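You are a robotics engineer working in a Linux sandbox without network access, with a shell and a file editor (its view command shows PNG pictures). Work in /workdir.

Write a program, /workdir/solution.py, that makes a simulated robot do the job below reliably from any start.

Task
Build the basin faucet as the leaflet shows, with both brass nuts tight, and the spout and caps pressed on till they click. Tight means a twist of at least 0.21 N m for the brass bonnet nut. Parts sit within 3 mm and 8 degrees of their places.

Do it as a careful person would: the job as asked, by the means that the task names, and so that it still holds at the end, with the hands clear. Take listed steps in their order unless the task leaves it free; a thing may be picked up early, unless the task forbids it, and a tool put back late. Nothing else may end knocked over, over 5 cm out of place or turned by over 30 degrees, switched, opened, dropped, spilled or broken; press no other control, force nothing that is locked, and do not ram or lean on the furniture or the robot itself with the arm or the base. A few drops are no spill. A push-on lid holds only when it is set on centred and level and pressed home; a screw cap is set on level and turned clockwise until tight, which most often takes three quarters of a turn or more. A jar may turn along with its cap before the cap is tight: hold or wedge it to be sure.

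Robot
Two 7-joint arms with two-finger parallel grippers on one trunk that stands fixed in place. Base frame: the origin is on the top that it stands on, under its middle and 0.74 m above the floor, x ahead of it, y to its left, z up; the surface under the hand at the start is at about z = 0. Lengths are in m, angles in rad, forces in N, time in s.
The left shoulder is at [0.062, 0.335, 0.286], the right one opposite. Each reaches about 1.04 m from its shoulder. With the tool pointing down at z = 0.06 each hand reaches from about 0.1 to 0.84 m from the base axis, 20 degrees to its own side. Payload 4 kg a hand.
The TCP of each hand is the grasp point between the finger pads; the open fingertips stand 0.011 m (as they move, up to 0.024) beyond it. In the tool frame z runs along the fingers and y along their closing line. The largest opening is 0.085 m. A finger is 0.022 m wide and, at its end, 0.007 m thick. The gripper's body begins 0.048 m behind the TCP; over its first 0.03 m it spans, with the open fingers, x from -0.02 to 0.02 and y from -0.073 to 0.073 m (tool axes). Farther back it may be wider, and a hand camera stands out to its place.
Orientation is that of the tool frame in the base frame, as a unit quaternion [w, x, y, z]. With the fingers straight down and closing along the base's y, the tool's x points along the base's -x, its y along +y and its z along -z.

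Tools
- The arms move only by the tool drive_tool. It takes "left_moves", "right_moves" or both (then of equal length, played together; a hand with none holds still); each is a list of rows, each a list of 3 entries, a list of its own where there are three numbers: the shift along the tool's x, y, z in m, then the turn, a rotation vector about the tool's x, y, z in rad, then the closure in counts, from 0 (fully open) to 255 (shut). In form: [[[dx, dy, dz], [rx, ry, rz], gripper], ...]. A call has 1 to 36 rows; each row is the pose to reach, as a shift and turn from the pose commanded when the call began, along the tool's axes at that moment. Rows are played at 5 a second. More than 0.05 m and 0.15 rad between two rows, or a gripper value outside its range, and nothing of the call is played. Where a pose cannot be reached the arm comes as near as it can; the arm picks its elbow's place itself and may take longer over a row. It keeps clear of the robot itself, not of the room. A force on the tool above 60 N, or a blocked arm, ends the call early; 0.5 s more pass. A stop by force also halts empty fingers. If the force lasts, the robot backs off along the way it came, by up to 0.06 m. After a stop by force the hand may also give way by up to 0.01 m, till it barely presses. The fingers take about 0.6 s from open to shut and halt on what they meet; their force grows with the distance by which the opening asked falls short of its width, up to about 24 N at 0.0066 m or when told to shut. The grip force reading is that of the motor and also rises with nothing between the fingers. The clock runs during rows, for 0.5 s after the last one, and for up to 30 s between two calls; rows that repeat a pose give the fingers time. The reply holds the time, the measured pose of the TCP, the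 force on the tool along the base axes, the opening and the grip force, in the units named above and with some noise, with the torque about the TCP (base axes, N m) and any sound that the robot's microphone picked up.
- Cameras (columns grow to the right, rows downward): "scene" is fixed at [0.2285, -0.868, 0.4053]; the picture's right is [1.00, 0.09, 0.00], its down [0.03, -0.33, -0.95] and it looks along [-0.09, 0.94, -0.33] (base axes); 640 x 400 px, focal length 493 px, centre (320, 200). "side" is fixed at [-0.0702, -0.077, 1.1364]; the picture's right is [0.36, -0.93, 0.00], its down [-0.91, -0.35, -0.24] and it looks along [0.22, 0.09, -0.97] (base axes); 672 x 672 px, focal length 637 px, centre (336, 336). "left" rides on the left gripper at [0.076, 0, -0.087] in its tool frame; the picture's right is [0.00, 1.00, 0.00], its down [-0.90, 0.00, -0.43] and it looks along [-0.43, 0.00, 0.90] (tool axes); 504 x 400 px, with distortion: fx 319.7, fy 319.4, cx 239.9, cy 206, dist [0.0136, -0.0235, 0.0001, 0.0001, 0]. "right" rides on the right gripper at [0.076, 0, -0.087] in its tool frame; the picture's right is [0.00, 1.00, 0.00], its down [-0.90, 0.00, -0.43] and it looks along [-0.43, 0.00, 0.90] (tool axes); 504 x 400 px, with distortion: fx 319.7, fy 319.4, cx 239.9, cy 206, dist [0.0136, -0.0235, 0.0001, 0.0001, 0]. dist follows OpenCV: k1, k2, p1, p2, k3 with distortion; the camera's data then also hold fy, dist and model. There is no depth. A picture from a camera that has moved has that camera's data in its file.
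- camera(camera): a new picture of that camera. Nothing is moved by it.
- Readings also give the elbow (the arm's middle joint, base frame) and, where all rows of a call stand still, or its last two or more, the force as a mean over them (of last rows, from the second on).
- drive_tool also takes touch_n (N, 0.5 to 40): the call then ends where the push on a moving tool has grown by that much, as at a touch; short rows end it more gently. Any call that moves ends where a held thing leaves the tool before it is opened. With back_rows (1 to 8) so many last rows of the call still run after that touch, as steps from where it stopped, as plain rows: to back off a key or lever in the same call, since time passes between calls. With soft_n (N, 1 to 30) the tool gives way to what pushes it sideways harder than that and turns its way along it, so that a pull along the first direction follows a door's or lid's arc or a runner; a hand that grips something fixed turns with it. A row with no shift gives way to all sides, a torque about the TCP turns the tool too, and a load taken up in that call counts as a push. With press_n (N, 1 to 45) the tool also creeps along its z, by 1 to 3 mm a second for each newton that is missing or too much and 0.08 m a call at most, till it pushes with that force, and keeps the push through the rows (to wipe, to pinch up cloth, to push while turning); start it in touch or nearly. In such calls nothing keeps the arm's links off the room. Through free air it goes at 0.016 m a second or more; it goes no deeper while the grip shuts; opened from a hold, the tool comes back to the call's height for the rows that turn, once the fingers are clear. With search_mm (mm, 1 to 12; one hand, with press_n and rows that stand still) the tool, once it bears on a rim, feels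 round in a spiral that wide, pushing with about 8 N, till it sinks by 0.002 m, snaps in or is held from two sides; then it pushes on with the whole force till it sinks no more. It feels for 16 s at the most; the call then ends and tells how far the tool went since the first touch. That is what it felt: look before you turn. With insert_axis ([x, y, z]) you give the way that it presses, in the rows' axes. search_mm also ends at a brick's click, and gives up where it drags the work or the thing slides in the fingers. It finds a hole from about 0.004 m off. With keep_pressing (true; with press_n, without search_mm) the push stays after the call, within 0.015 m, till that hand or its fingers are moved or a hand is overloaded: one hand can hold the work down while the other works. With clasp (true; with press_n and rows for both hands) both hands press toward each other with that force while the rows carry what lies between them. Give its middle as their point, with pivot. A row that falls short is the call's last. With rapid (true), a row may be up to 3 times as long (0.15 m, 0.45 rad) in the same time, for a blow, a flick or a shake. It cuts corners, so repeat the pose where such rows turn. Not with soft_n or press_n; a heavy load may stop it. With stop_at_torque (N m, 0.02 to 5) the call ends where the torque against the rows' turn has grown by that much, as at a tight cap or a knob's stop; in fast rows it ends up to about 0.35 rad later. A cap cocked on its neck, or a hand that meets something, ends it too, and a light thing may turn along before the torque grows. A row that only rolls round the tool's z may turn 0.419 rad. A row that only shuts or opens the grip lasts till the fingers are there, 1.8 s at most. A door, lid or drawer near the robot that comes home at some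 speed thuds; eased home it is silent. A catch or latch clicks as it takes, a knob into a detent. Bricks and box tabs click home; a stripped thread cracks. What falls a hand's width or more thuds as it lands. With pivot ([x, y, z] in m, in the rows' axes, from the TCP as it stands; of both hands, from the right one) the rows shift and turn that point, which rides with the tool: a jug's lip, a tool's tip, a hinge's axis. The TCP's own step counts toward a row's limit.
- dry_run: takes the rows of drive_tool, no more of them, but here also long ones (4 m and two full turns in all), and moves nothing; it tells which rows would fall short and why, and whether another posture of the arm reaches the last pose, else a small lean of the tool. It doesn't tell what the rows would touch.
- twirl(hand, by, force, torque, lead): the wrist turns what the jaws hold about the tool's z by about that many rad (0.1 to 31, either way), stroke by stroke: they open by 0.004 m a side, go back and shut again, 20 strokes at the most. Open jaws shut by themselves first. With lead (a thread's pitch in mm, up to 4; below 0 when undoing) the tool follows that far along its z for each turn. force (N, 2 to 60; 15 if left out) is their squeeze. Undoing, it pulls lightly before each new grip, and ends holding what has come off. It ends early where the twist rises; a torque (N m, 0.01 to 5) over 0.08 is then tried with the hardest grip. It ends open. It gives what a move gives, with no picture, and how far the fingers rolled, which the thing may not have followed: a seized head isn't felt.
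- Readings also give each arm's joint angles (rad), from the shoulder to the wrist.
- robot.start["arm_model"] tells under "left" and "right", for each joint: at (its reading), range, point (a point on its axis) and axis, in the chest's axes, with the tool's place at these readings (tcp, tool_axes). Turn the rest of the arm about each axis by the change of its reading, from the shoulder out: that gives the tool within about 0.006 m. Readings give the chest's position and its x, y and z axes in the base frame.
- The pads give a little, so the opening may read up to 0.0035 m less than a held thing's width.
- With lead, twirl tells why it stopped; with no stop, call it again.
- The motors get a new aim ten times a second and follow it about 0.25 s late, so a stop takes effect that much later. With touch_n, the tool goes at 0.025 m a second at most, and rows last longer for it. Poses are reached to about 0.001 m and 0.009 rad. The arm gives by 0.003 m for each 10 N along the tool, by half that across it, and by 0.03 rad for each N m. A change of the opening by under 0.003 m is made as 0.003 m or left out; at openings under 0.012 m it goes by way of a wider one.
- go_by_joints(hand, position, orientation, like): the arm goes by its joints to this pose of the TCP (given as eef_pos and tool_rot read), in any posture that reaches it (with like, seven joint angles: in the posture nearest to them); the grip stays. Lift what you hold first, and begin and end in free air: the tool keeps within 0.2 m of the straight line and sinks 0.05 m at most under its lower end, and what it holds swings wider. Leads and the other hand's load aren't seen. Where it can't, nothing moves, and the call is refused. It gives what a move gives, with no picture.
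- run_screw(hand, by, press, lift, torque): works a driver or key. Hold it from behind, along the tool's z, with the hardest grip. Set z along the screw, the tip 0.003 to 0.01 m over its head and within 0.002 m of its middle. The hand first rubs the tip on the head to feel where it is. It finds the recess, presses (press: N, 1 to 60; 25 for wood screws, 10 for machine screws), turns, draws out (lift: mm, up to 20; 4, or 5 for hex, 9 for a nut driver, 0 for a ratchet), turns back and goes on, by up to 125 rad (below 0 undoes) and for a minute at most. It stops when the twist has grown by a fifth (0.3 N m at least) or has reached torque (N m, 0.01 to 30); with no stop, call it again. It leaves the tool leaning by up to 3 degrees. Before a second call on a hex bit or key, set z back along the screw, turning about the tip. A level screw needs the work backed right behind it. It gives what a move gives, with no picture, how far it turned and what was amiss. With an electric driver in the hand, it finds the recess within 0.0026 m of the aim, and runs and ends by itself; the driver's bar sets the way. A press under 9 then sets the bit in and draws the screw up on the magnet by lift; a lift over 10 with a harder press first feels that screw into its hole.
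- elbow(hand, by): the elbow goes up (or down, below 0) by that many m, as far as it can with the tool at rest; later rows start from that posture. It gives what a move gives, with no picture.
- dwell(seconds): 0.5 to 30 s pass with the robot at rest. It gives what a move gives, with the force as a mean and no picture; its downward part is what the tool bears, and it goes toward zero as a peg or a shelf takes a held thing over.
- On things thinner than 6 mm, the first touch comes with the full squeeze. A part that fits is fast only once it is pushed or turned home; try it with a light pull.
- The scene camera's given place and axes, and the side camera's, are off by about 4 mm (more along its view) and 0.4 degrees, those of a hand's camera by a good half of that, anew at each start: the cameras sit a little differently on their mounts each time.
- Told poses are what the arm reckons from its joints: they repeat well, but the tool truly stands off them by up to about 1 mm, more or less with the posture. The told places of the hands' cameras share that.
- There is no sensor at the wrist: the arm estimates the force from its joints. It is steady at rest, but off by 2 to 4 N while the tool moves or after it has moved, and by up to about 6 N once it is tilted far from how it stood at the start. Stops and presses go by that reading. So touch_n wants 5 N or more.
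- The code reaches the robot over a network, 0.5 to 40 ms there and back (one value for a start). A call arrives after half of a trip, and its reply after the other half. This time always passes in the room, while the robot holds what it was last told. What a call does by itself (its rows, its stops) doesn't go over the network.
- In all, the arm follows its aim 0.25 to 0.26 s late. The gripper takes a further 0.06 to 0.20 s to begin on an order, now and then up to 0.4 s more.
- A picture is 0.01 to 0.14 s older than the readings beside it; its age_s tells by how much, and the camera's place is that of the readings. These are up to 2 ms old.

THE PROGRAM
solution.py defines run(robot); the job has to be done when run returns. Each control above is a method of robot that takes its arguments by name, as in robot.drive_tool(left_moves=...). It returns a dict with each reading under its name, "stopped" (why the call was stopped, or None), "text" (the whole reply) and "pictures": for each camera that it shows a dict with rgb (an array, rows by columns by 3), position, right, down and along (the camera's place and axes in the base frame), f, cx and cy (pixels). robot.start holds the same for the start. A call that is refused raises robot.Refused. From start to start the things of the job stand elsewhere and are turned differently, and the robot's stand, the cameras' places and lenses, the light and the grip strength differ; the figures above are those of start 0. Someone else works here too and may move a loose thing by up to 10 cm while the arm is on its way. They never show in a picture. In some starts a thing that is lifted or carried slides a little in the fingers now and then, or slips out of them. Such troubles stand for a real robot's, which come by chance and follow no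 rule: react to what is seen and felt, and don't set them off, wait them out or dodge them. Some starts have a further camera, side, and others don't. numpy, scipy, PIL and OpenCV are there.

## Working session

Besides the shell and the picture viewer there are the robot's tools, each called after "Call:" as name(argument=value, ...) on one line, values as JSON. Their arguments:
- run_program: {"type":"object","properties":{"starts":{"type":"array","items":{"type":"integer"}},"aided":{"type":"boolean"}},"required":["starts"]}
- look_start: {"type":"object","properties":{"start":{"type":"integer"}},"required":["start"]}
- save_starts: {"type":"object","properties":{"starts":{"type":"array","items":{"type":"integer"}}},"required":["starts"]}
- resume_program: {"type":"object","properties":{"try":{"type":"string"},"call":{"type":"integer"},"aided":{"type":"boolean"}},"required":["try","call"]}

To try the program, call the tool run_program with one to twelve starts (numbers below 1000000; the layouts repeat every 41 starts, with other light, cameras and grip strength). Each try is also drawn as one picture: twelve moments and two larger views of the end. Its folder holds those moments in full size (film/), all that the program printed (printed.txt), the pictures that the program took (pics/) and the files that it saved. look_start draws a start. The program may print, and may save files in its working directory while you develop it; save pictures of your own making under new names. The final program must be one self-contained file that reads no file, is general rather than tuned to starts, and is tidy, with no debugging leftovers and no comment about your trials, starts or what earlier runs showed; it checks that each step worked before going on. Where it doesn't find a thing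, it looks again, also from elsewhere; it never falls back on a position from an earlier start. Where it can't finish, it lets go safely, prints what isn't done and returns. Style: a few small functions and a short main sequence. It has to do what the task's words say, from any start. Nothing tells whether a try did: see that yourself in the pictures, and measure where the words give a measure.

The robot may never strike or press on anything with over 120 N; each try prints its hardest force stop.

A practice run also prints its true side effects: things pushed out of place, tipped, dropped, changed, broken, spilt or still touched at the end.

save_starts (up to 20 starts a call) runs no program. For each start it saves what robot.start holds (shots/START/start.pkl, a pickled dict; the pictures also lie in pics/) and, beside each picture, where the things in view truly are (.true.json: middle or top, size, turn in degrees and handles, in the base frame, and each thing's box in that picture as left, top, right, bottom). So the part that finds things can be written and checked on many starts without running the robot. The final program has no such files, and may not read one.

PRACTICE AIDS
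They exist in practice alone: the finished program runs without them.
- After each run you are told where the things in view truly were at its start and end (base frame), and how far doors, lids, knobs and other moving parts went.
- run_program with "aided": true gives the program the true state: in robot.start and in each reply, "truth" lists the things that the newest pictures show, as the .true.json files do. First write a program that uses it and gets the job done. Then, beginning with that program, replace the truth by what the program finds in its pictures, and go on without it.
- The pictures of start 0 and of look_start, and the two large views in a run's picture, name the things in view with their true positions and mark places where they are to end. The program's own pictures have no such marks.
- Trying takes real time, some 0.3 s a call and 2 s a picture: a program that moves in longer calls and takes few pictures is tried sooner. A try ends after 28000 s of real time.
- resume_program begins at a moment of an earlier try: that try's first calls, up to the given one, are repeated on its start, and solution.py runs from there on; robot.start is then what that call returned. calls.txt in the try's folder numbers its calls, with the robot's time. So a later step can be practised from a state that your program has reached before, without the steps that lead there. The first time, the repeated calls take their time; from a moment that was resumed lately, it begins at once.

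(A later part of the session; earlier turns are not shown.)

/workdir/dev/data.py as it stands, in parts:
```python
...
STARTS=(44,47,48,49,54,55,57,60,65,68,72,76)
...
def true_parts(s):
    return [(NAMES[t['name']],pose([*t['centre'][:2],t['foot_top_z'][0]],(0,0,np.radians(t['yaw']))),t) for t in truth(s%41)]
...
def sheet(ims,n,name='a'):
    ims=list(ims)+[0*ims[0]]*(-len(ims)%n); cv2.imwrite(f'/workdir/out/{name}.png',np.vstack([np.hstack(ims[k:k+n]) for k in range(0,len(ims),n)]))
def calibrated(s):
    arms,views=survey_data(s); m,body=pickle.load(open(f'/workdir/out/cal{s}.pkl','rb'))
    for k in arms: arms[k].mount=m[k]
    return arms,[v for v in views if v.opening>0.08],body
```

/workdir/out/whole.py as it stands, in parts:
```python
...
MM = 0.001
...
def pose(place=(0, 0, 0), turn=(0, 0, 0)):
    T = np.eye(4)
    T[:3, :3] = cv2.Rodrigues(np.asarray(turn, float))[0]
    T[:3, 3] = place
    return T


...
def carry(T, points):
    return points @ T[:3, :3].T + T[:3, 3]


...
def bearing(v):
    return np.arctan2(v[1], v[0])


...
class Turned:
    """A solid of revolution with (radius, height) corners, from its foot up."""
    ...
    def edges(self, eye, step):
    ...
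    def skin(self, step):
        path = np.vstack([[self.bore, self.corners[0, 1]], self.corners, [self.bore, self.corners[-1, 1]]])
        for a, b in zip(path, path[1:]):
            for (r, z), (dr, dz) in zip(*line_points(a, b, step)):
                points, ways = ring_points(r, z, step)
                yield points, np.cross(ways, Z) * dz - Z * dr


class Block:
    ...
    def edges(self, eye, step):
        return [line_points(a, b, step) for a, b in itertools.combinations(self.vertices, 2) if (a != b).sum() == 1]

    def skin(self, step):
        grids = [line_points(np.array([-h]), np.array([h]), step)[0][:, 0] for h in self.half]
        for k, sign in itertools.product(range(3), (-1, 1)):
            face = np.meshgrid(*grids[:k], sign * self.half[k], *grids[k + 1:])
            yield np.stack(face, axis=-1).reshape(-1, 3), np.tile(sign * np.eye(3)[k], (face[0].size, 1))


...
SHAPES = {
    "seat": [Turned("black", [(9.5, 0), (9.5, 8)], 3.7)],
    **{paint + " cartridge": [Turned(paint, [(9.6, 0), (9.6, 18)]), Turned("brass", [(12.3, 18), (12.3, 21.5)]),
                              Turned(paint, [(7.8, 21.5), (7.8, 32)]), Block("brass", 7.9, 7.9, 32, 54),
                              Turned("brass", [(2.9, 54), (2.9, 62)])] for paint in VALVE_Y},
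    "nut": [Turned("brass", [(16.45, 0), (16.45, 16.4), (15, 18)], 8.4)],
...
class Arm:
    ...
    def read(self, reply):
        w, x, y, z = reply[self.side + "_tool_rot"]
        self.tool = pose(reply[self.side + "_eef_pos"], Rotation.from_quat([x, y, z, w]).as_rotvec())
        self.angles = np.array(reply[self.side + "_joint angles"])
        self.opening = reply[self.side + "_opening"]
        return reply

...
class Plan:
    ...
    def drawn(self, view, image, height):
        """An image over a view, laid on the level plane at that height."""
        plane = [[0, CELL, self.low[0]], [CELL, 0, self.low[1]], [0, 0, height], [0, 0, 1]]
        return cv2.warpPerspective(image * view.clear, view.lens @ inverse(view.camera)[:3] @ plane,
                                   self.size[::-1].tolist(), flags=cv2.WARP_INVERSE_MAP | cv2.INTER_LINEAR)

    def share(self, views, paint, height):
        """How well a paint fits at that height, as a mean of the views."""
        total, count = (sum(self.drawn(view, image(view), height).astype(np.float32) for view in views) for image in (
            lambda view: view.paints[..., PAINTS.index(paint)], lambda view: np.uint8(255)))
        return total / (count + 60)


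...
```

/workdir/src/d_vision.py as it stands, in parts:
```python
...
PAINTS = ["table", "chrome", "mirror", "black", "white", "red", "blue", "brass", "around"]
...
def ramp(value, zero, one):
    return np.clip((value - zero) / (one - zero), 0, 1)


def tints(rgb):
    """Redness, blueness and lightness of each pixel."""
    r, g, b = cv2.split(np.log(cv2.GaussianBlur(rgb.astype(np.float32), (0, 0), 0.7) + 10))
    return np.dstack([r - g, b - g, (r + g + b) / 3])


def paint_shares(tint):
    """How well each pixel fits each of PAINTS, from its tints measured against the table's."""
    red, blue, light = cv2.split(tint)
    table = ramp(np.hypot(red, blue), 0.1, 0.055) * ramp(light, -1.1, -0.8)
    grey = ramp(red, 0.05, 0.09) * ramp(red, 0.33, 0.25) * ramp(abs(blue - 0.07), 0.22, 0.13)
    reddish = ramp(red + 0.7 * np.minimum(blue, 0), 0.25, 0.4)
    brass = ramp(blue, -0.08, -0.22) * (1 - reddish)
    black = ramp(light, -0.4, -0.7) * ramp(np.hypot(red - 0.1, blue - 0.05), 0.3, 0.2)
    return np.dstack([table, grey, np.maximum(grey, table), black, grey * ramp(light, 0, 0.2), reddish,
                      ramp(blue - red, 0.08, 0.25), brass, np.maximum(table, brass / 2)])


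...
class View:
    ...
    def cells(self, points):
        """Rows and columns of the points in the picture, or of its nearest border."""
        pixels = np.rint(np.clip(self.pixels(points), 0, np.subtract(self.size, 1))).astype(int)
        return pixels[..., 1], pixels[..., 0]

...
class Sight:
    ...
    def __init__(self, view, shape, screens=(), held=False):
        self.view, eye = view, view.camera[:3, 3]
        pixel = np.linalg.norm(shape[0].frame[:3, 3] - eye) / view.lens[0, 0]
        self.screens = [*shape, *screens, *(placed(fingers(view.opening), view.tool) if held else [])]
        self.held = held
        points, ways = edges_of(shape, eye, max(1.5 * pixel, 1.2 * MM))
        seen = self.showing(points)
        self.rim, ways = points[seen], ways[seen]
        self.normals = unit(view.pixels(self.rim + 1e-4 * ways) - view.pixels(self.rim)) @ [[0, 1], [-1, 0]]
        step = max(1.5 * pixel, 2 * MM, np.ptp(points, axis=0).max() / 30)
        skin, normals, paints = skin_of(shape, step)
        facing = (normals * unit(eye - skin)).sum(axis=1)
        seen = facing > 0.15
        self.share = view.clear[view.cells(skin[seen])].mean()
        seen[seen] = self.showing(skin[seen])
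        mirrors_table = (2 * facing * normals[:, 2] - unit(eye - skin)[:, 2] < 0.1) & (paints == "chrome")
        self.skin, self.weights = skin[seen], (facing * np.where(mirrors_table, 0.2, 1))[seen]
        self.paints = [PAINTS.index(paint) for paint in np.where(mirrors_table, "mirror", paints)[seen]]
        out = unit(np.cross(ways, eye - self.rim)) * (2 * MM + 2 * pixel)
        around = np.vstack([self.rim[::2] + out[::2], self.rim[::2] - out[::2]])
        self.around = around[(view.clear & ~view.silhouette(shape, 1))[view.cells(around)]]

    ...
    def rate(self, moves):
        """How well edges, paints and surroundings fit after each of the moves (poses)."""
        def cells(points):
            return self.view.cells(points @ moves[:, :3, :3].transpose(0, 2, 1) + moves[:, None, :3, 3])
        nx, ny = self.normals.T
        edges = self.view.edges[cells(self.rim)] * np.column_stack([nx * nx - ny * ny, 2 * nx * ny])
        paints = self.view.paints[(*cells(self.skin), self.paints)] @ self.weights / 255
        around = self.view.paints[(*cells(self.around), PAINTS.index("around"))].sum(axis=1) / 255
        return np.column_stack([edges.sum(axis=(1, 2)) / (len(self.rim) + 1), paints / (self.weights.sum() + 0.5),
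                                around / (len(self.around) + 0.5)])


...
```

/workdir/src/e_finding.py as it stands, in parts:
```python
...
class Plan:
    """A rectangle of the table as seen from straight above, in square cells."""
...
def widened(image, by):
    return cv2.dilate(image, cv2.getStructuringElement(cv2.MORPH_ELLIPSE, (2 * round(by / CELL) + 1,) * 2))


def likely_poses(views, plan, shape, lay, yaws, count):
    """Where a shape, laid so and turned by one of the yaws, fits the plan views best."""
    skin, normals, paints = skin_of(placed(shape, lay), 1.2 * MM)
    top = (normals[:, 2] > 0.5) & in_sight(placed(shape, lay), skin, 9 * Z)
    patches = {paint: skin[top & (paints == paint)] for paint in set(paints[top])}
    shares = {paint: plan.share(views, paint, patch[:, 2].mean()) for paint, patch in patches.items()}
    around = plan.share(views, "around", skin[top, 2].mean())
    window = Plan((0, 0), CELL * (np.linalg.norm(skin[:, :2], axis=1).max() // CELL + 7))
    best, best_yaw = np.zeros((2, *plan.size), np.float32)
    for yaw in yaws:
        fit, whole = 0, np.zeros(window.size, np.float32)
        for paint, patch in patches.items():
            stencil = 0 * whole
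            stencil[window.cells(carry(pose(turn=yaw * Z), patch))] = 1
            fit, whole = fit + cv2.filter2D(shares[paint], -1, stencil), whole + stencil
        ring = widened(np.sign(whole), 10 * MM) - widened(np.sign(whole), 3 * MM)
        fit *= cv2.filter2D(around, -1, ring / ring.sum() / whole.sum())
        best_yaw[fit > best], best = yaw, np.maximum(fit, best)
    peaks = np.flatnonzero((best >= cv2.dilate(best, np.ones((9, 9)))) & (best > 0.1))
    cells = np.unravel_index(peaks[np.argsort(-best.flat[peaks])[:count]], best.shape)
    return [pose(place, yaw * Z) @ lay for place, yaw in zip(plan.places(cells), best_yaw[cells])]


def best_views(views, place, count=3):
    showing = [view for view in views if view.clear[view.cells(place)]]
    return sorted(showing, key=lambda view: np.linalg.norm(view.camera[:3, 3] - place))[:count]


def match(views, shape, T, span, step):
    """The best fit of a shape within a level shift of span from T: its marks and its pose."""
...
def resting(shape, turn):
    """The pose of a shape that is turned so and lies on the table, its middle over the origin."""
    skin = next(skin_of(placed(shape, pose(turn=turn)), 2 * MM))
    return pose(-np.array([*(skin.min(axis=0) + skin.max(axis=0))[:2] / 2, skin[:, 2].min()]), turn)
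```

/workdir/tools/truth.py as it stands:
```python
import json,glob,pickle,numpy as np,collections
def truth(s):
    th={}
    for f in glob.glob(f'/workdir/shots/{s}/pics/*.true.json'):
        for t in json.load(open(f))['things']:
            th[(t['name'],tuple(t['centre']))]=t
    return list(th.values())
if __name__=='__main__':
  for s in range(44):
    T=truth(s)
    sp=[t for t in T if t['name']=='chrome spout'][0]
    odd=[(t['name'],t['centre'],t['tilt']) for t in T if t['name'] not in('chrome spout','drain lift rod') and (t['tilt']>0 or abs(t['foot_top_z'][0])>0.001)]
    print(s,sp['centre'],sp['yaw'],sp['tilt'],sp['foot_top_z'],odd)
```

View /workdir/out/a.png

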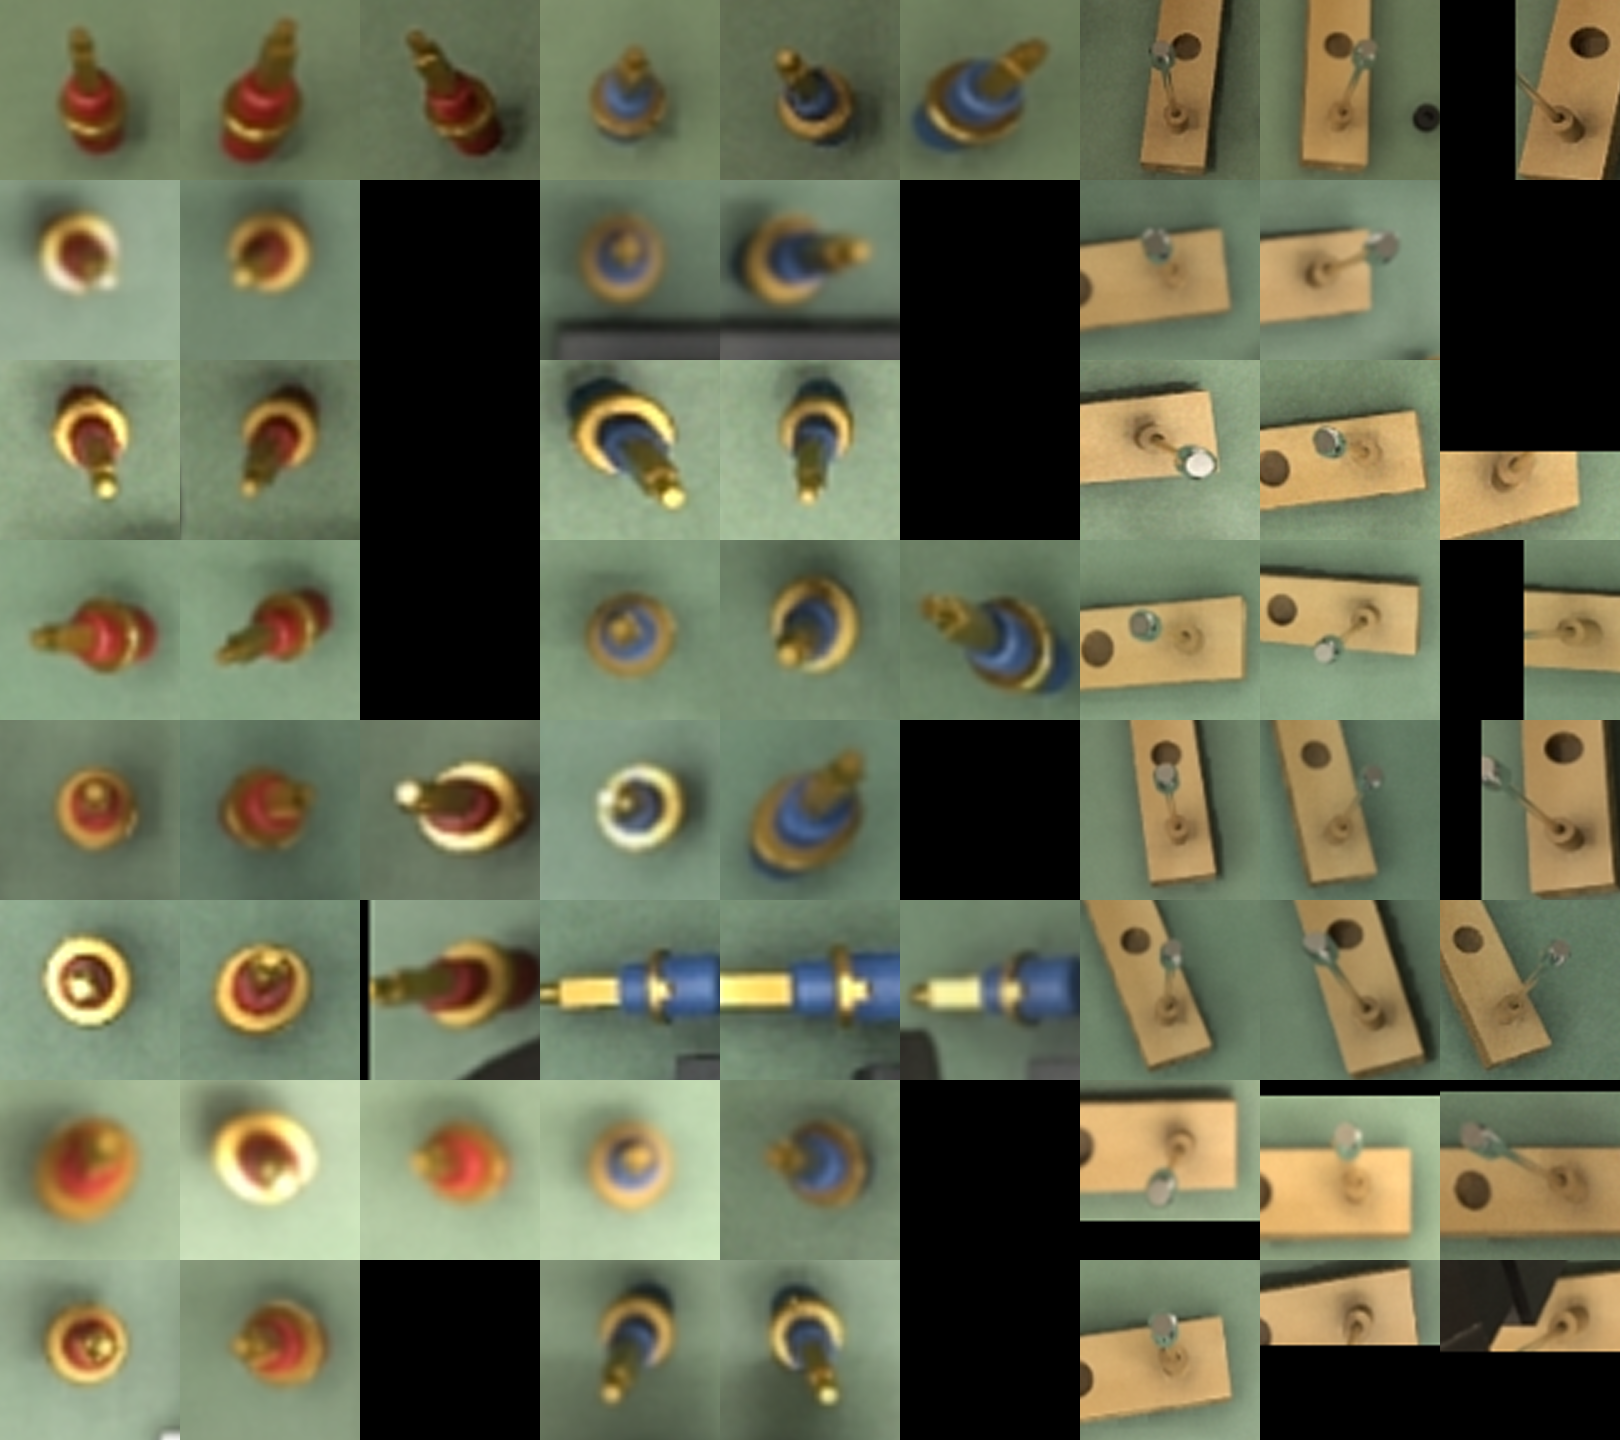

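```bash
cd /workdir && python - <<'E'
s=open('src/d_vision.py').read()
s=s.replace("r, g, b = cv2.split(np.log(cv2.GaussianBlur(rgb.astype(np.float32), (0, 0), 0.7) + 10))","r, g, b = cv2.split(np.log(cv2.GaussianBlur(rgb.astype(np.float32), (0, 0), 0.45) + 10))")
s=s.replace("ramp(blue - red, 0.08, 0.25)","ramp(blue - red, 0.04, 0.2) * ramp(blue, 0.08, 0.16)")
s=s.replace("""        self.skin, self.weights = skin[seen], (facing * np.where(mirrors_table, 0.2, 1))[seen]
        self.paints = [PAINTS.index(paint) for paint in np.where(mirrors_table, "mirror", paints)[seen]]
""","""        self.skin, weights = skin[seen], (facing * np.where(mirrors_table, 0.2, 1))[seen]
        self.paints = [PAINTS.index(paint) for paint in np.where(mirrors_table, "mirror", paints)[seen]]
        self.weights = weights[:, None] * (paints[seen, None] == np.unique(paints))
""")
s=s.replace("""        paints = self.view.paints[(*cells(self.skin), self.paints)] @ self.weights / 255
""","""        areas = self.weights.sum(axis=0) + 0.5
        paints = self.view.paints[(*cells(self.skin), self.paints)] @ self.weights / 255 / areas
        paints = np.exp(np.log(paints + 0.01) @ np.sqrt(areas) / np.sqrt(areas).sum())
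""")
s=s.replace("""        return np.column_stack([edges.sum(axis=(1, 2)) / (len(self.rim) + 1), paints / (self.weights.sum() + 0.5),
                                around / (len(self.around) + 0.5)])""","""        return np.column_stack([edges.sum(axis=(1, 2)) / (len(self.rim) + 1), paints, around / (len(self.around) + 0.5)])""")
open('src/d_vision.py','w').write(s)
s=open('src/e_finding.py').read()
s=s.replace("""        fit, whole = 0, np.zeros(window.size, np.float32)""","""        fit, whole = 1, np.zeros(window.size, np.float32)""")
s=s.replace("""            fit, whole = fit + cv2.filter2D(shares[paint], -1, stencil), whole + stencil
        ring = widened(np.sign(whole), 10 * MM) - widened(np.sign(whole), 3 * MM)
        fit *= cv2.filter2D(around, -1, ring / ring.sum() / whole.sum())
""","""            fit, whole = fit * cv2.filter2D(shares[paint], -1, stencil / stencil.sum()), np.maximum(whole, stencil)
        ring = widened(whole, 10 * MM) - widened(whole, 3 * MM)
        fit *= cv2.filter2D(around, -1, ring / ring.sum())
""")
s=s.replace("(best > 0.1)","(best > 0.01)")
open('src/e_finding.py','w').write(s)
E
cd dev && cat > p2.py <<'E'
from data import *
RES=[]
for s in STARTS:
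    arms,views,body=calibrated(s); plan=Plan(); TP=true_parts(s)
    for kind,shape in SHAPES.items():
        t=time.time(); C=[]
        if kind=='rod': shape=shape+[Turned('brass',[(14,-1),(14,0)]),Turned('brass',[(7,0),(7,25)])]
        lays=[resting(shape,X*np.pi/2*k) for k in(1,-1)] if kind=='spout' else [pose(0.005*Z*(kind=='rod'))]
        yaws=np.arange(24)*np.pi/12 if kind=='spout' else np.arange(6)*np.pi/12 if kind=='handle' else [0]
        for lay in lays: C+=list(enumerate(likely_poses(views,plan,shape,lay,yaws,6)))
        t1=time.time(); out=[]
        for k,T in C:
            m,F=match(best_views(views,T[:3,3]),shape,T,.008,.002); P=carry(F,np.array([.052,0,.042])*(kind=='spout'))
            d,n=min((np.linalg.norm(np.array(t_['centre'][:2])-P[:2]),n) for n,_,t_ in TP)
            out.append((m.sum(),k,('*' if n==kind else n) if d<.02 else '-',m))
        out.sort(key=lambda o:-o[0]); RES.append((kind,s,out))
for kind in SHAPES:
    print(kind)
    for k,s,out in RES:
        if k==kind: print('  ',s,*[f'{o[2]}#{o[1]}{o[3].round(2)}' for o in out[:3+(k in('seat','nut','cover','handle'))]])
E
time python p2.py
```

```text
seat
   44 *#1[0.55 0.94 0.97] *#0[0.51 0.91 0.97] -#2[0.07 0.84 0.85] -#3[0.15 0.94 0.63]
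   47 *#0[0.57 0.84 0.98] *#1[0.56 0.74 0.97] -#3[0.12 0.95 0.71] -#2[0.09 0.77 0.84]
   48 *#0[0.56 0.95 0.97] *#1[0.52 0.79 0.96] -#2[0.08 0.82 0.71] -#3[0.07 0.92 0.58]
   49 *#0[0.56 0.83 0.97] *#1[0.53 0.78 0.97] -#4[0.08 0.85 0.74] -#2[0.08 0.78 0.73]
   54 *#1[0.55 0.9  0.97] *#0[0.56 0.88 0.97] -#3[0.13 0.89 0.73] -#2[0.03 0.78 0.85]
   55 *#0[0.57 0.91 0.98] *#1[0.55 0.92 0.97] -#4[0.14 0.95 0.62] -#3[0.07 0.79 0.83]
   57 *#0[0.55 0.83 0.98] *#1[0.55 0.69 0.97] -#3[0.15 0.93 0.6 ] -#2[0.14 0.83 0.71]
   60 *#0[0.58 0.9  0.98] *#1[0.57 0.74 0.97] -#3[0.14 0.97 0.62] -#4[0.11 0.9  0.68]
   65 *#0[0.56 0.96 0.98] *#1[0.55 0.8  0.97] -#2[0.08 0.95 0.65] -#3[0.06 0.87 0.69]
   68 *#0[0.53 0.92 0.96] *#1[0.53 0.85 0.97] -#5[0.15 0.86 0.65] -#3[0.03 0.83 0.81]
   72 *#0[0.52 0.9  0.97] *#1[0.55 0.82 0.98] -#2[0.08 0.91 0.62] -#3[0.02 0.78 0.69]
   76 *#0[0.54 0.91 0.97] *#1[0.57 0.86 0.97] -#4[0.13 0.92 0.73] -#2[0.08 0.92 0.77]
red cartridge
   44 *#0[0.36 0.79 0.98] nut#1[0.16 0.2  0.74]
   47 *#0[0.34 0.58 0.97]
   48 *#0[0.41 0.62 0.98] -#1[0.19 0.25 0.42]
   49 *#0[0.35 0.77 0.96] nut#1[0.17 0.18 0.72]
   54 *#0[0.38 0.71 0.94]
   55 *#0[0.47 0.7  0.98]
   57 *#0[0.31 0.69 0.98]
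   60 *#0[0.32 0.75 0.97] nut#1[0.16 0.2  0.76]
   65 *#0[0.33 0.78 0.97]
   68 *#0[0.39 0.51 0.96] nut#1[0.22 0.2  0.66]
   72 *#0[0.3  0.77 0.97]
   76 *#0[0.35 0.7  0.98] nut#1[0.23 0.21 0.71]
blue cartridge
   44 *#0[0.34 0.59 0.98]
   47 *#0[0.38 0.48 0.94]
   48 *#0[0.34 0.59 0.98]
   49 *#0[0.34 0.6  0.98]
   54 *#0[0.35 0.44 0.98]
   55 *#0[0.02 0.24 0.73]
   57 *#0[0.29 0.5  0.98]
   60 *#0[0.35 0.49 0.96]
   65 *#0[0.3  0.55 0.99]
   68 *#0[0.33 0.52 0.98]
   72 *#0[0.36 0.67 0.98]
   76 *#0[0.38 0.73 0.98]
nut
   44 *#0[0.56 0.96 0.99] *#1[0.61 0.69 0.93] -#2[0.17 0.91 0.7 ] -#4[0.24 0.95 0.56]
   47 *#0[0.63 0.98 0.98] *#1[0.6  0.74 0.95] -#2[0.12 0.85 0.66] -#4[0.13 0.94 0.54]
   48 *#0[0.59 0.96 0.98] red cartridge#1[0.22 0.54 0.95] -#2[0.19 0.83 0.45] -#4[0.13 0.87 0.46]
   49 *#1[0.58 0.97 0.98] *#0[0.53 0.95 0.99] -#2[0.21 0.92 0.55] -#4[0.13 0.8  0.7 ]
   54 *#0[0.59 0.96 0.99] *#1[0.56 0.93 0.98] -#2[0.16 0.89 0.67] -#4[0.15 0.82 0.65]
   55 *#1[0.63 0.88 0.98] *#0[0.53 0.98 0.99] -#2[0.14 0.91 0.68] -#3[0.15 0.84 0.67]
   57 *#0[0.57 0.84 0.98] -#2[0.17 0.64 0.65] -#4[0.13 0.66 0.61] -#1[0.14 0.58 0.66]
   60 *#0[0.6  0.98 0.97] *#1[0.63 0.75 0.98] red cartridge#4[0.38 0.47 0.99] -#5[0.18 0.63 0.68]
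   65 *#1[0.61 0.99 0.98] *#0[0.55 0.98 0.98] red cartridge#5[0.33 0.45 0.99] -#4[0.25 0.84 0.48]
   68 *#0[0.55 0.96 0.99] *#1[0.6  0.74 0.91] -#2[0.14 0.91 0.69] -#3[0.25 0.96 0.53]
   72 *#0[0.58 0.97 0.98] -#3[0.23 0.8  0.43] -#1[0.07 0.75 0.59] -#2[0.11 0.58 0.72]
   76 *#0[0.61 0.96 0.98] *#1[0.59 0.89 0.96] -#2[0.14 0.9  0.63] -#3[0.16 0.81 0.68]
cover
   44 *#0[0.35 0.98 0.99] *#1[0.34 0.98 0.99] collar#2[0.21 0.88 0.98] -#5[0.08 0.86 0.88]
   47 *#2[0.33 0.97 0.99] *#1[0.32 0.96 0.98] -#0[0.27 0.92 0.97] -#3[0.14 0.75 0.87]
   48 *#2[0.38 0.97 0.99] *#1[0.38 0.94 0.96] collar#0[0.3  0.94 0.94] -#3[-0.    0.97  0.77]
   49 *#2[0.4  0.96 0.99] *#1[0.36 0.93 0.98] collar#0[0.29 0.85 0.99] -#4[0.1  0.77 0.91]
   54 *#1[0.44 0.98 0.95] *#0[0.36 0.98 0.99] collar#2[0.31 0.87 0.99] -#5[0.11 0.82 0.94]
   55 *#1[0.38 0.99 0.99] *#0[0.36 1.   0.99] collar#2[0.27 0.82 0.99] -#4[0.09 0.91 0.87]
   57 *#1[0.36 0.99 0.99] *#3[0.34 0.97 0.99] nut#4[0.28 0.84 0.97] collar#0[0.17 0.91 0.76]
   60 *#2[0.41 0.96 0.99] *#1[0.35 0.92 0.99] collar#0[0.34 0.94 0.97] -#4[0.22 0.82 0.93]
   65 *#2[0.38 0.98 0.99] *#1[0.39 0.97 0.99] collar#0[0.27 0.9  0.98] -#4[0.17 0.76 0.92]
   68 *#0[0.42 0.96 0.99] *#1[0.32 0.96 0.99] collar#2[0.32 0.81 0.99] -#4[0.19 0.86 0.88]
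   72 *#3[0.46 0.92 0.99] *#1[0.4  0.97 0.99] collar#0[0.33 0.85 0.99] -#4[0.09 1.   0.48]
   76 *#1[0.36 0.99 0.99] *#0[0.35 0.99 0.99] collar#2[0.25 0.88 0.99] -#4[0.07 0.8  0.87]
bushing
   44 *#0[0.68 0.88 0.97] -#1[0.08 0.94 0.42] -#2[0.05 0.91 0.37]
   47 *#0[0.45 0.63 0.95] -#4[0.39 0.54 0.73] -#1[0.09 0.97 0.42]
   48 *#0[0.52 0.83 0.98] nut#1[0.47 0.88 0.47] -#3[0.11 0.92 0.47]
   49 *#0[0.67 0.93 0.98] -#4[0.33 0.58 0.67] -#3[0.22 0.68 0.62]
   54 *#0[0.63 0.83 0.98] -#2[0.09 0.91 0.43] -#1[0.09 0.96 0.39]
   55 *#0[0.6  0.89 0.97] -#1[0.1  0.91 0.45] -#2[0.06 0.96 0.35]
   57 *#0[0.65 0.95 0.98] nut#1[0.41 0.9  0.58] -#4[0.35 0.56 0.73]
   60 *#0[0.43 0.52 0.97] collar#3[0.44 0.96 0.19] -#4[0.32 0.48 0.75]
   65 *#0[0.65 0.86 0.98] -#1[0.11 0.91 0.54] -#3[0.31 0.55 0.66]
   68 *#0[0.45 0.74 0.98] -#1[0.1  0.93 0.41] -#3[0.11 0.88 0.45]
   72 *#0[0.56 0.84 0.98] -#5[0.25 0.63 0.69] nut#2[0.38 0.6  0.55]
   76 *#0[0.67 0.89 0.97] -#2[0.11 0.89 0.41] -#1[0.06 0.92 0.34]
collar
   44 *#0[0.38 0.95 0.98] cover#2[0.17 0.75 0.87] cover#1[0.14 0.76 0.85]
   47 *#0[0.43 1.   0.98] cover#1[0.17 0.79 0.97] cover#2[0.19 0.77 0.95]
   48 *#0[0.46 0.99 0.99] cover#1[0.25 0.68 0.92] cover#2[0.23 0.65 0.9 ]
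   49 *#0[0.39 1.   0.99] cover#1[0.27 0.65 0.93] cover#2[0.28 0.61 0.94]
   54 *#0[0.5  1.   0.99] cover#2[0.18 0.74 0.93] cover#1[0.31 0.65 0.85]
   55 *#0[0.43 0.99 0.98] cover#2[0.2  0.75 0.9 ] -#1[0.12 0.79 0.9 ]
   57 *#0[0.37 0.99 0.81] nut#3[0.4  0.7  0.99] cover#1[0.25 0.8  0.98]
   60 *#0[0.46 0.99 0.98] cover#3[0.29 0.61 0.95] cover#1[0.13 0.77 0.8 ]
   65 *#0[0.43 1.   0.99] cover#1[0.24 0.73 0.92] cover#2[0.23 0.72 0.92]
   68 *#0[0.43 0.99 0.99] cover#2[0.31 0.71 0.94] cover#1[0.14 0.74 0.9 ]
   72 *#0[0.5  0.94 0.99] cover#1[0.22 0.74 0.98] -#4[0.1  0.93 0.53]
   76 *#0[0.41 0.98 0.98] -#1[0.12 0.77 0.89] cover#2[0.13 0.76 0.86]
spout
   44 *#0[0.2  0.93 0.82] -#1[0.12 0.72 0.91] -#0[0.1  0.8  0.81]
   47 *#0[0.15 0.88 0.71] -#0[0.1  0.81 0.7 ] -#1[0.09 0.9  0.6 ]
   48 *#0[0.15 0.91 0.77] -#0[0.13 0.76 0.89] -#2[0.2 0.9 0.6]
   49 *#0[0.17 0.95 0.78] -#2[0.15 0.89 0.63] -#1[0.18 0.91 0.58]
   54 *#0[0.19 0.85 0.88] -#0[0.13 0.77 0.9 ] -#1[0.18 0.93 0.56]
   55 *#0[0.14 0.95 0.86] -#0[0.07 0.75 0.9 ] *#2[0.12 0.67 0.91]
   57 *#0[0.17 0.98 0.8 ] -#0[0.12 0.89 0.79] -#5[0.22 0.94 0.55]
   60 *#0[0.18 0.88 0.66] -#4[0.23 0.93 0.54] -#1[0.13 0.94 0.58]
   65 *#0[0.22 0.91 0.62] -#1[0.2  0.93 0.59] -#0[0.21 0.9  0.6 ]
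   68 *#0[0.19 0.97 0.93] -#0[0.1  0.76 0.94] -#1[0.11 0.67 0.95]
   72 *#0[0.21 0.92 0.63] -#1[0.22 0.91 0.59] -#1[0.19 0.94 0.58]
   76 *#0[0.25 0.87 0.76] -#1[0.19 0.94 0.57] -#0[0.22 0.94 0.54]
handle
   44 *#0[0.16 0.87 0.99] *#1[0.14 0.8  0.95] -#5[0.02 0.77 0.43] -#3[-0.02  0.68  0.55]
   47 *#0[0.14 0.87 0.99] *#1[0.13 0.77 0.98] -#2[0.01 0.77 0.47] -#4[0.02 0.96 0.24]
   48 *#0[0.17 0.83 0.93] *#1[0.16 0.79 0.93] -#5[0.02 0.75 0.52] -#2[0.02 0.81 0.41]
   49 *#0[0.25 0.92 0.98] *#1[0.16 0.8  0.93] -#4[0.02 0.77 0.46] -#2[-0.    0.61  0.61]
   54 *#0[0.23 0.93 0.98] *#1[0.13 0.8  0.97] -#2[0.05 0.78 0.41] -#3[0.07 0.87 0.3 ]
   55 *#1[0.16 0.88 0.97] *#0[0.17 0.85 0.98] -#4[0.03 0.83 0.38] -#5[-0.    0.79  0.4 ]
   57 *#0[0.19 0.83 0.98] *#1[0.14 0.84 0.98] -#2[0.05 0.71 0.55] -#4[0.05 0.8  0.36]
   60 *#0[0.18 0.83 0.96] *#1[0.13 0.76 0.98] -#2[0.05 0.73 0.54] -#4[0.07 0.81 0.36]
   65 *#1[0.21 0.86 0.98] *#0[0.19 0.81 0.95] -#2[0.01 0.76 0.53] -#5[-0.05  0.74  0.52]
   68 *#0[0.27 0.98 0.91] *#1[0.1  0.72 0.92] -#4[0.04 0.9  0.29] -#5[-0.04  0.77  0.48]
   72 *#1[0.16 0.78 0.98] *#0[0.15 0.78 0.92] -#2[0.03 0.92 0.28] -#4[0.03 0.76 0.41]
   76 *#0[0.19 0.89 0.97] *#1[0.15 0.74 0.96] -#2[0.   0.79 0.41] -#5[0.02 0.81 0.33]
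red cap
   44 *#0[0.65 0.77 0.98] red cartridge#1[0.3  0.34 0.78] -#2[0.1  0.15 0.66]
   47 *#0[0.6  0.92 0.98] red cartridge#1[0.34 0.28 0.76] -#2[0.04 0.17 0.72]
   48 *#0[0.58 0.85 0.98] red cartridge#1[0.39 0.3  0.63] -#2[0.07 0.17 0.69]
   49 red cartridge#0[0.3  0.52 0.68] -#2[0.04 0.02 0.99] *#1[0.08 0.21 0.62]
   54 *#0[0.64 0.83 0.97] red cartridge#1[0.32 0.43 0.68] -#2[0.02 0.03 0.96]
   55 *#0[0.63 0.8  0.98] red cartridge#1[0.46 0.24 0.79] -#2[0.09 0.15 0.66]
   57 *#0[0.52 0.82 0.98] red cartridge#1[0.38 0.4  0.73] -#4[0.23 0.48 0.  ]
   60 *#0[0.44 0.66 0.96] red cartridge#1[0.36 0.37 0.78] -#2[0.06 0.23 0.66]
   65 *#0[0.61 0.93 0.95] red cartridge#1[0.36 0.46 0.75] -#2[0.09 0.23 0.66]
   68 *#0[0.66 0.77 0.99] red cartridge#1[0.44 0.33 0.76] nut#3[0.35 0.01 0.69]
   72 *#0[0.68 0.76 0.96] red cartridge#1[0.23 0.57 0.76] -#2[0.02 0.02 0.99]
   76 *#0[0.56 0.64 0.98] red cartridge#1[0.36 0.39 0.8 ] -#2[0.09 0.14 0.66]
blue cap
   44 *#0[0.54 0.64 0.98] -#2[0.11 0.83 0.41] -#4[0.03 0.72 0.46]
   47 *#0[0.39 0.81 0.96] -#1[0.08 0.77 0.47] -#2[0.03 0.69 0.35]
   48 *#0[0.47 0.91 0.97] -#2[0.07 0.81 0.39] -#4[0.1  0.81 0.32]
   49 *#0[0.58 0.78 0.98] -#2[0.08 0.84 0.37] -#5[0.17 0.78 0.34]
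   54 *#0[0.44 0.87 0.95] -#5[0.17 0.82 0.33] -#2[0.1  0.79 0.43]
   55 *#0[0.59 0.76 0.98] -#1[0.3  0.64 0.64] -#3[0.1  0.85 0.4 ]
   57 *#0[0.56 0.75 0.99] -#2[0.03 0.81 0.42] -#5[0.09 0.71 0.34]
   60 *#0[0.55 0.75 0.99] -#2[0.1  0.82 0.42] -#4[0.07 0.76 0.35]
   65 *#0[0.54 0.81 0.98] blue cartridge#4[0.28 0.49 0.8 ] -#5[0.19 0.8  0.28]
   68 *#0[0.54 0.8  0.98] -#5[0.17 0.82 0.36] -#4[0.14 0.77 0.33]
   72 *#0[0.65 0.75 0.98] -#2[0.1  0.88 0.3 ] -#4[0.22 0.8  0.24]
   76 *#0[0.51 0.61 0.98] blue cartridge#3[0.16 0.56 0.79] blue cartridge#2[0.23 0.49 0.71]
rod
   44 nut#0[0.38 0.49 0.7 ] *#1[0.2  0.73 0.45] -#5[0.11 0.56 0.66]
   47 *#1[0.15 0.86 0.49] -#0[-0.03  0.73  0.73] -#2[-0.02  0.6   0.83]
   48 red cartridge#1[0.07 0.45 0.83] *#0[0.18 0.63 0.4 ] -#2[0.02 0.83 0.09]
   49 *#0[0.21 0.67 0.43] -#4[0.09 0.43 0.65] -#1[0.   0.7  0.05]
   54 red cartridge#1[0.18 0.41 0.92] *#0[0.21 0.75 0.45] -#5[0.06 0.55 0.72]
   55 nut#0[0.11 0.74 0.79] red cartridge#3[0.27 0.34 0.9 ] *#1[0.18 0.81 0.52]
   57 *#0[0.17 0.73 0.43] -#1[0.04 0.4  0.6 ] -#3[0.03 0.83 0.1 ]
   60 blue cartridge#0[0.2  0.53 0.8 ] *#2[0.19 0.65 0.38] -#1[0.09 0.6  0.44]
   65 *#0[0.2  0.81 0.37] -#5[0.09 0.49 0.38] -#2[0.02 0.81 0.07]
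   68 red cartridge#2[0.34 0.38 0.96] *#0[0.18 0.79 0.5 ] nut#1[0.17 0.46 0.76]
   72 *#0[0.19 0.72 0.34] -#1[0.   0.49 0.45] -#5[0.03 0.82 0.07]
   76 nut#3[0.13 0.52 0.83] red cartridge#2[0.28 0.22 0.97] -#0[0.17 0.91 0.39]
real	2m8.849s
user	2m30.225s
sys	0m3.135s
```

```bash
cd /workdir/dev && cat > p4.py <<'E'
from data import *
ims=[]
for s in STARTS:
    arms,views,body=calibrated(s)
    T,t=[(T,t) for n,T,t in true_parts(s) if n=='rod'][0]
    whole.CELL=0.0005; plan=Plan(T[:3,3],(.15,.15))
    v=best_views(views,T[:3,3])[0]
    im=np.dstack([plan.drawn(v,v.rgb[...,k],0.005) for k in(2,1,0)])
    m=plan.share(best_views(views,T[:3,3],1),'brass',0.005)>0.4
    n,lab=cv2.connectedComponents(np.uint8(m)); l=np.bincount(lab[270:330,270:330].ravel(),minlength=n)[1:].argmax()+1
    c,sz,a=cv2.minAreaRect(np.argwhere(lab==l).astype(np.float32)); a=np.radians(a+90*(sz[0]<sz[1])); d=(np.array(c)-300)*.5; u=np.array([np.cos(a),np.sin(a)]); u*=np.sign(u@d)
    print(s,np.sort(sz)*.5,round(d@u,1),round(d@[-u[1],u[0]],1),t['yaw'],t['tilt'],np.degrees(bearing(u)).round())
    M=np.array([[u[1],-u[0],0],[u[0],u[1],0.]]); M[:,2]=c[::-1]-M[:,:2]@[200,70]
    ims.append(cv2.warpAffine(im,M,(400,140),flags=cv2.WARP_INVERSE_MAP|cv2.INTER_LINEAR))
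sheet(ims,3)
E
python p4.py
```

```text
44 [ 49.653 184.971] 60.0 -3.1 175.0 2 -5.0
47 [ 48.839 180.369] 61.9 -8.6 -83.0 2 97.0
48 [17.515 37.974] 0.1 -3.2 -83.0 2 29.0
49 [ 48.419 180.822] 60.3 -2.1 -93.0 2 87.0
54 [ 48.668 182.776] 62.1 -5.4 -172.0 2 8.0
55 [ 48.324 188.332] 66.0 -3.4 -161.0 2 19.0
57 [ 48.184 176.402] 61.5 -5.4 -90.0 2 91.0
60 [ 50.   182.89] 61.3 -4.9 -82.0 2 97.0
65 [ 41.657 160.547] 72.7 -3.9 -100.0 2 80.0
68 [ 49.868 181.512] 59.7 -5.1 -178.0 2 3.0
72 [22.983 28.104] 9.7 -6.1 -91.0 2 50.0
76 [ 48.859 183.113] 62.0 -1.5 -172.0 2 7.0
```

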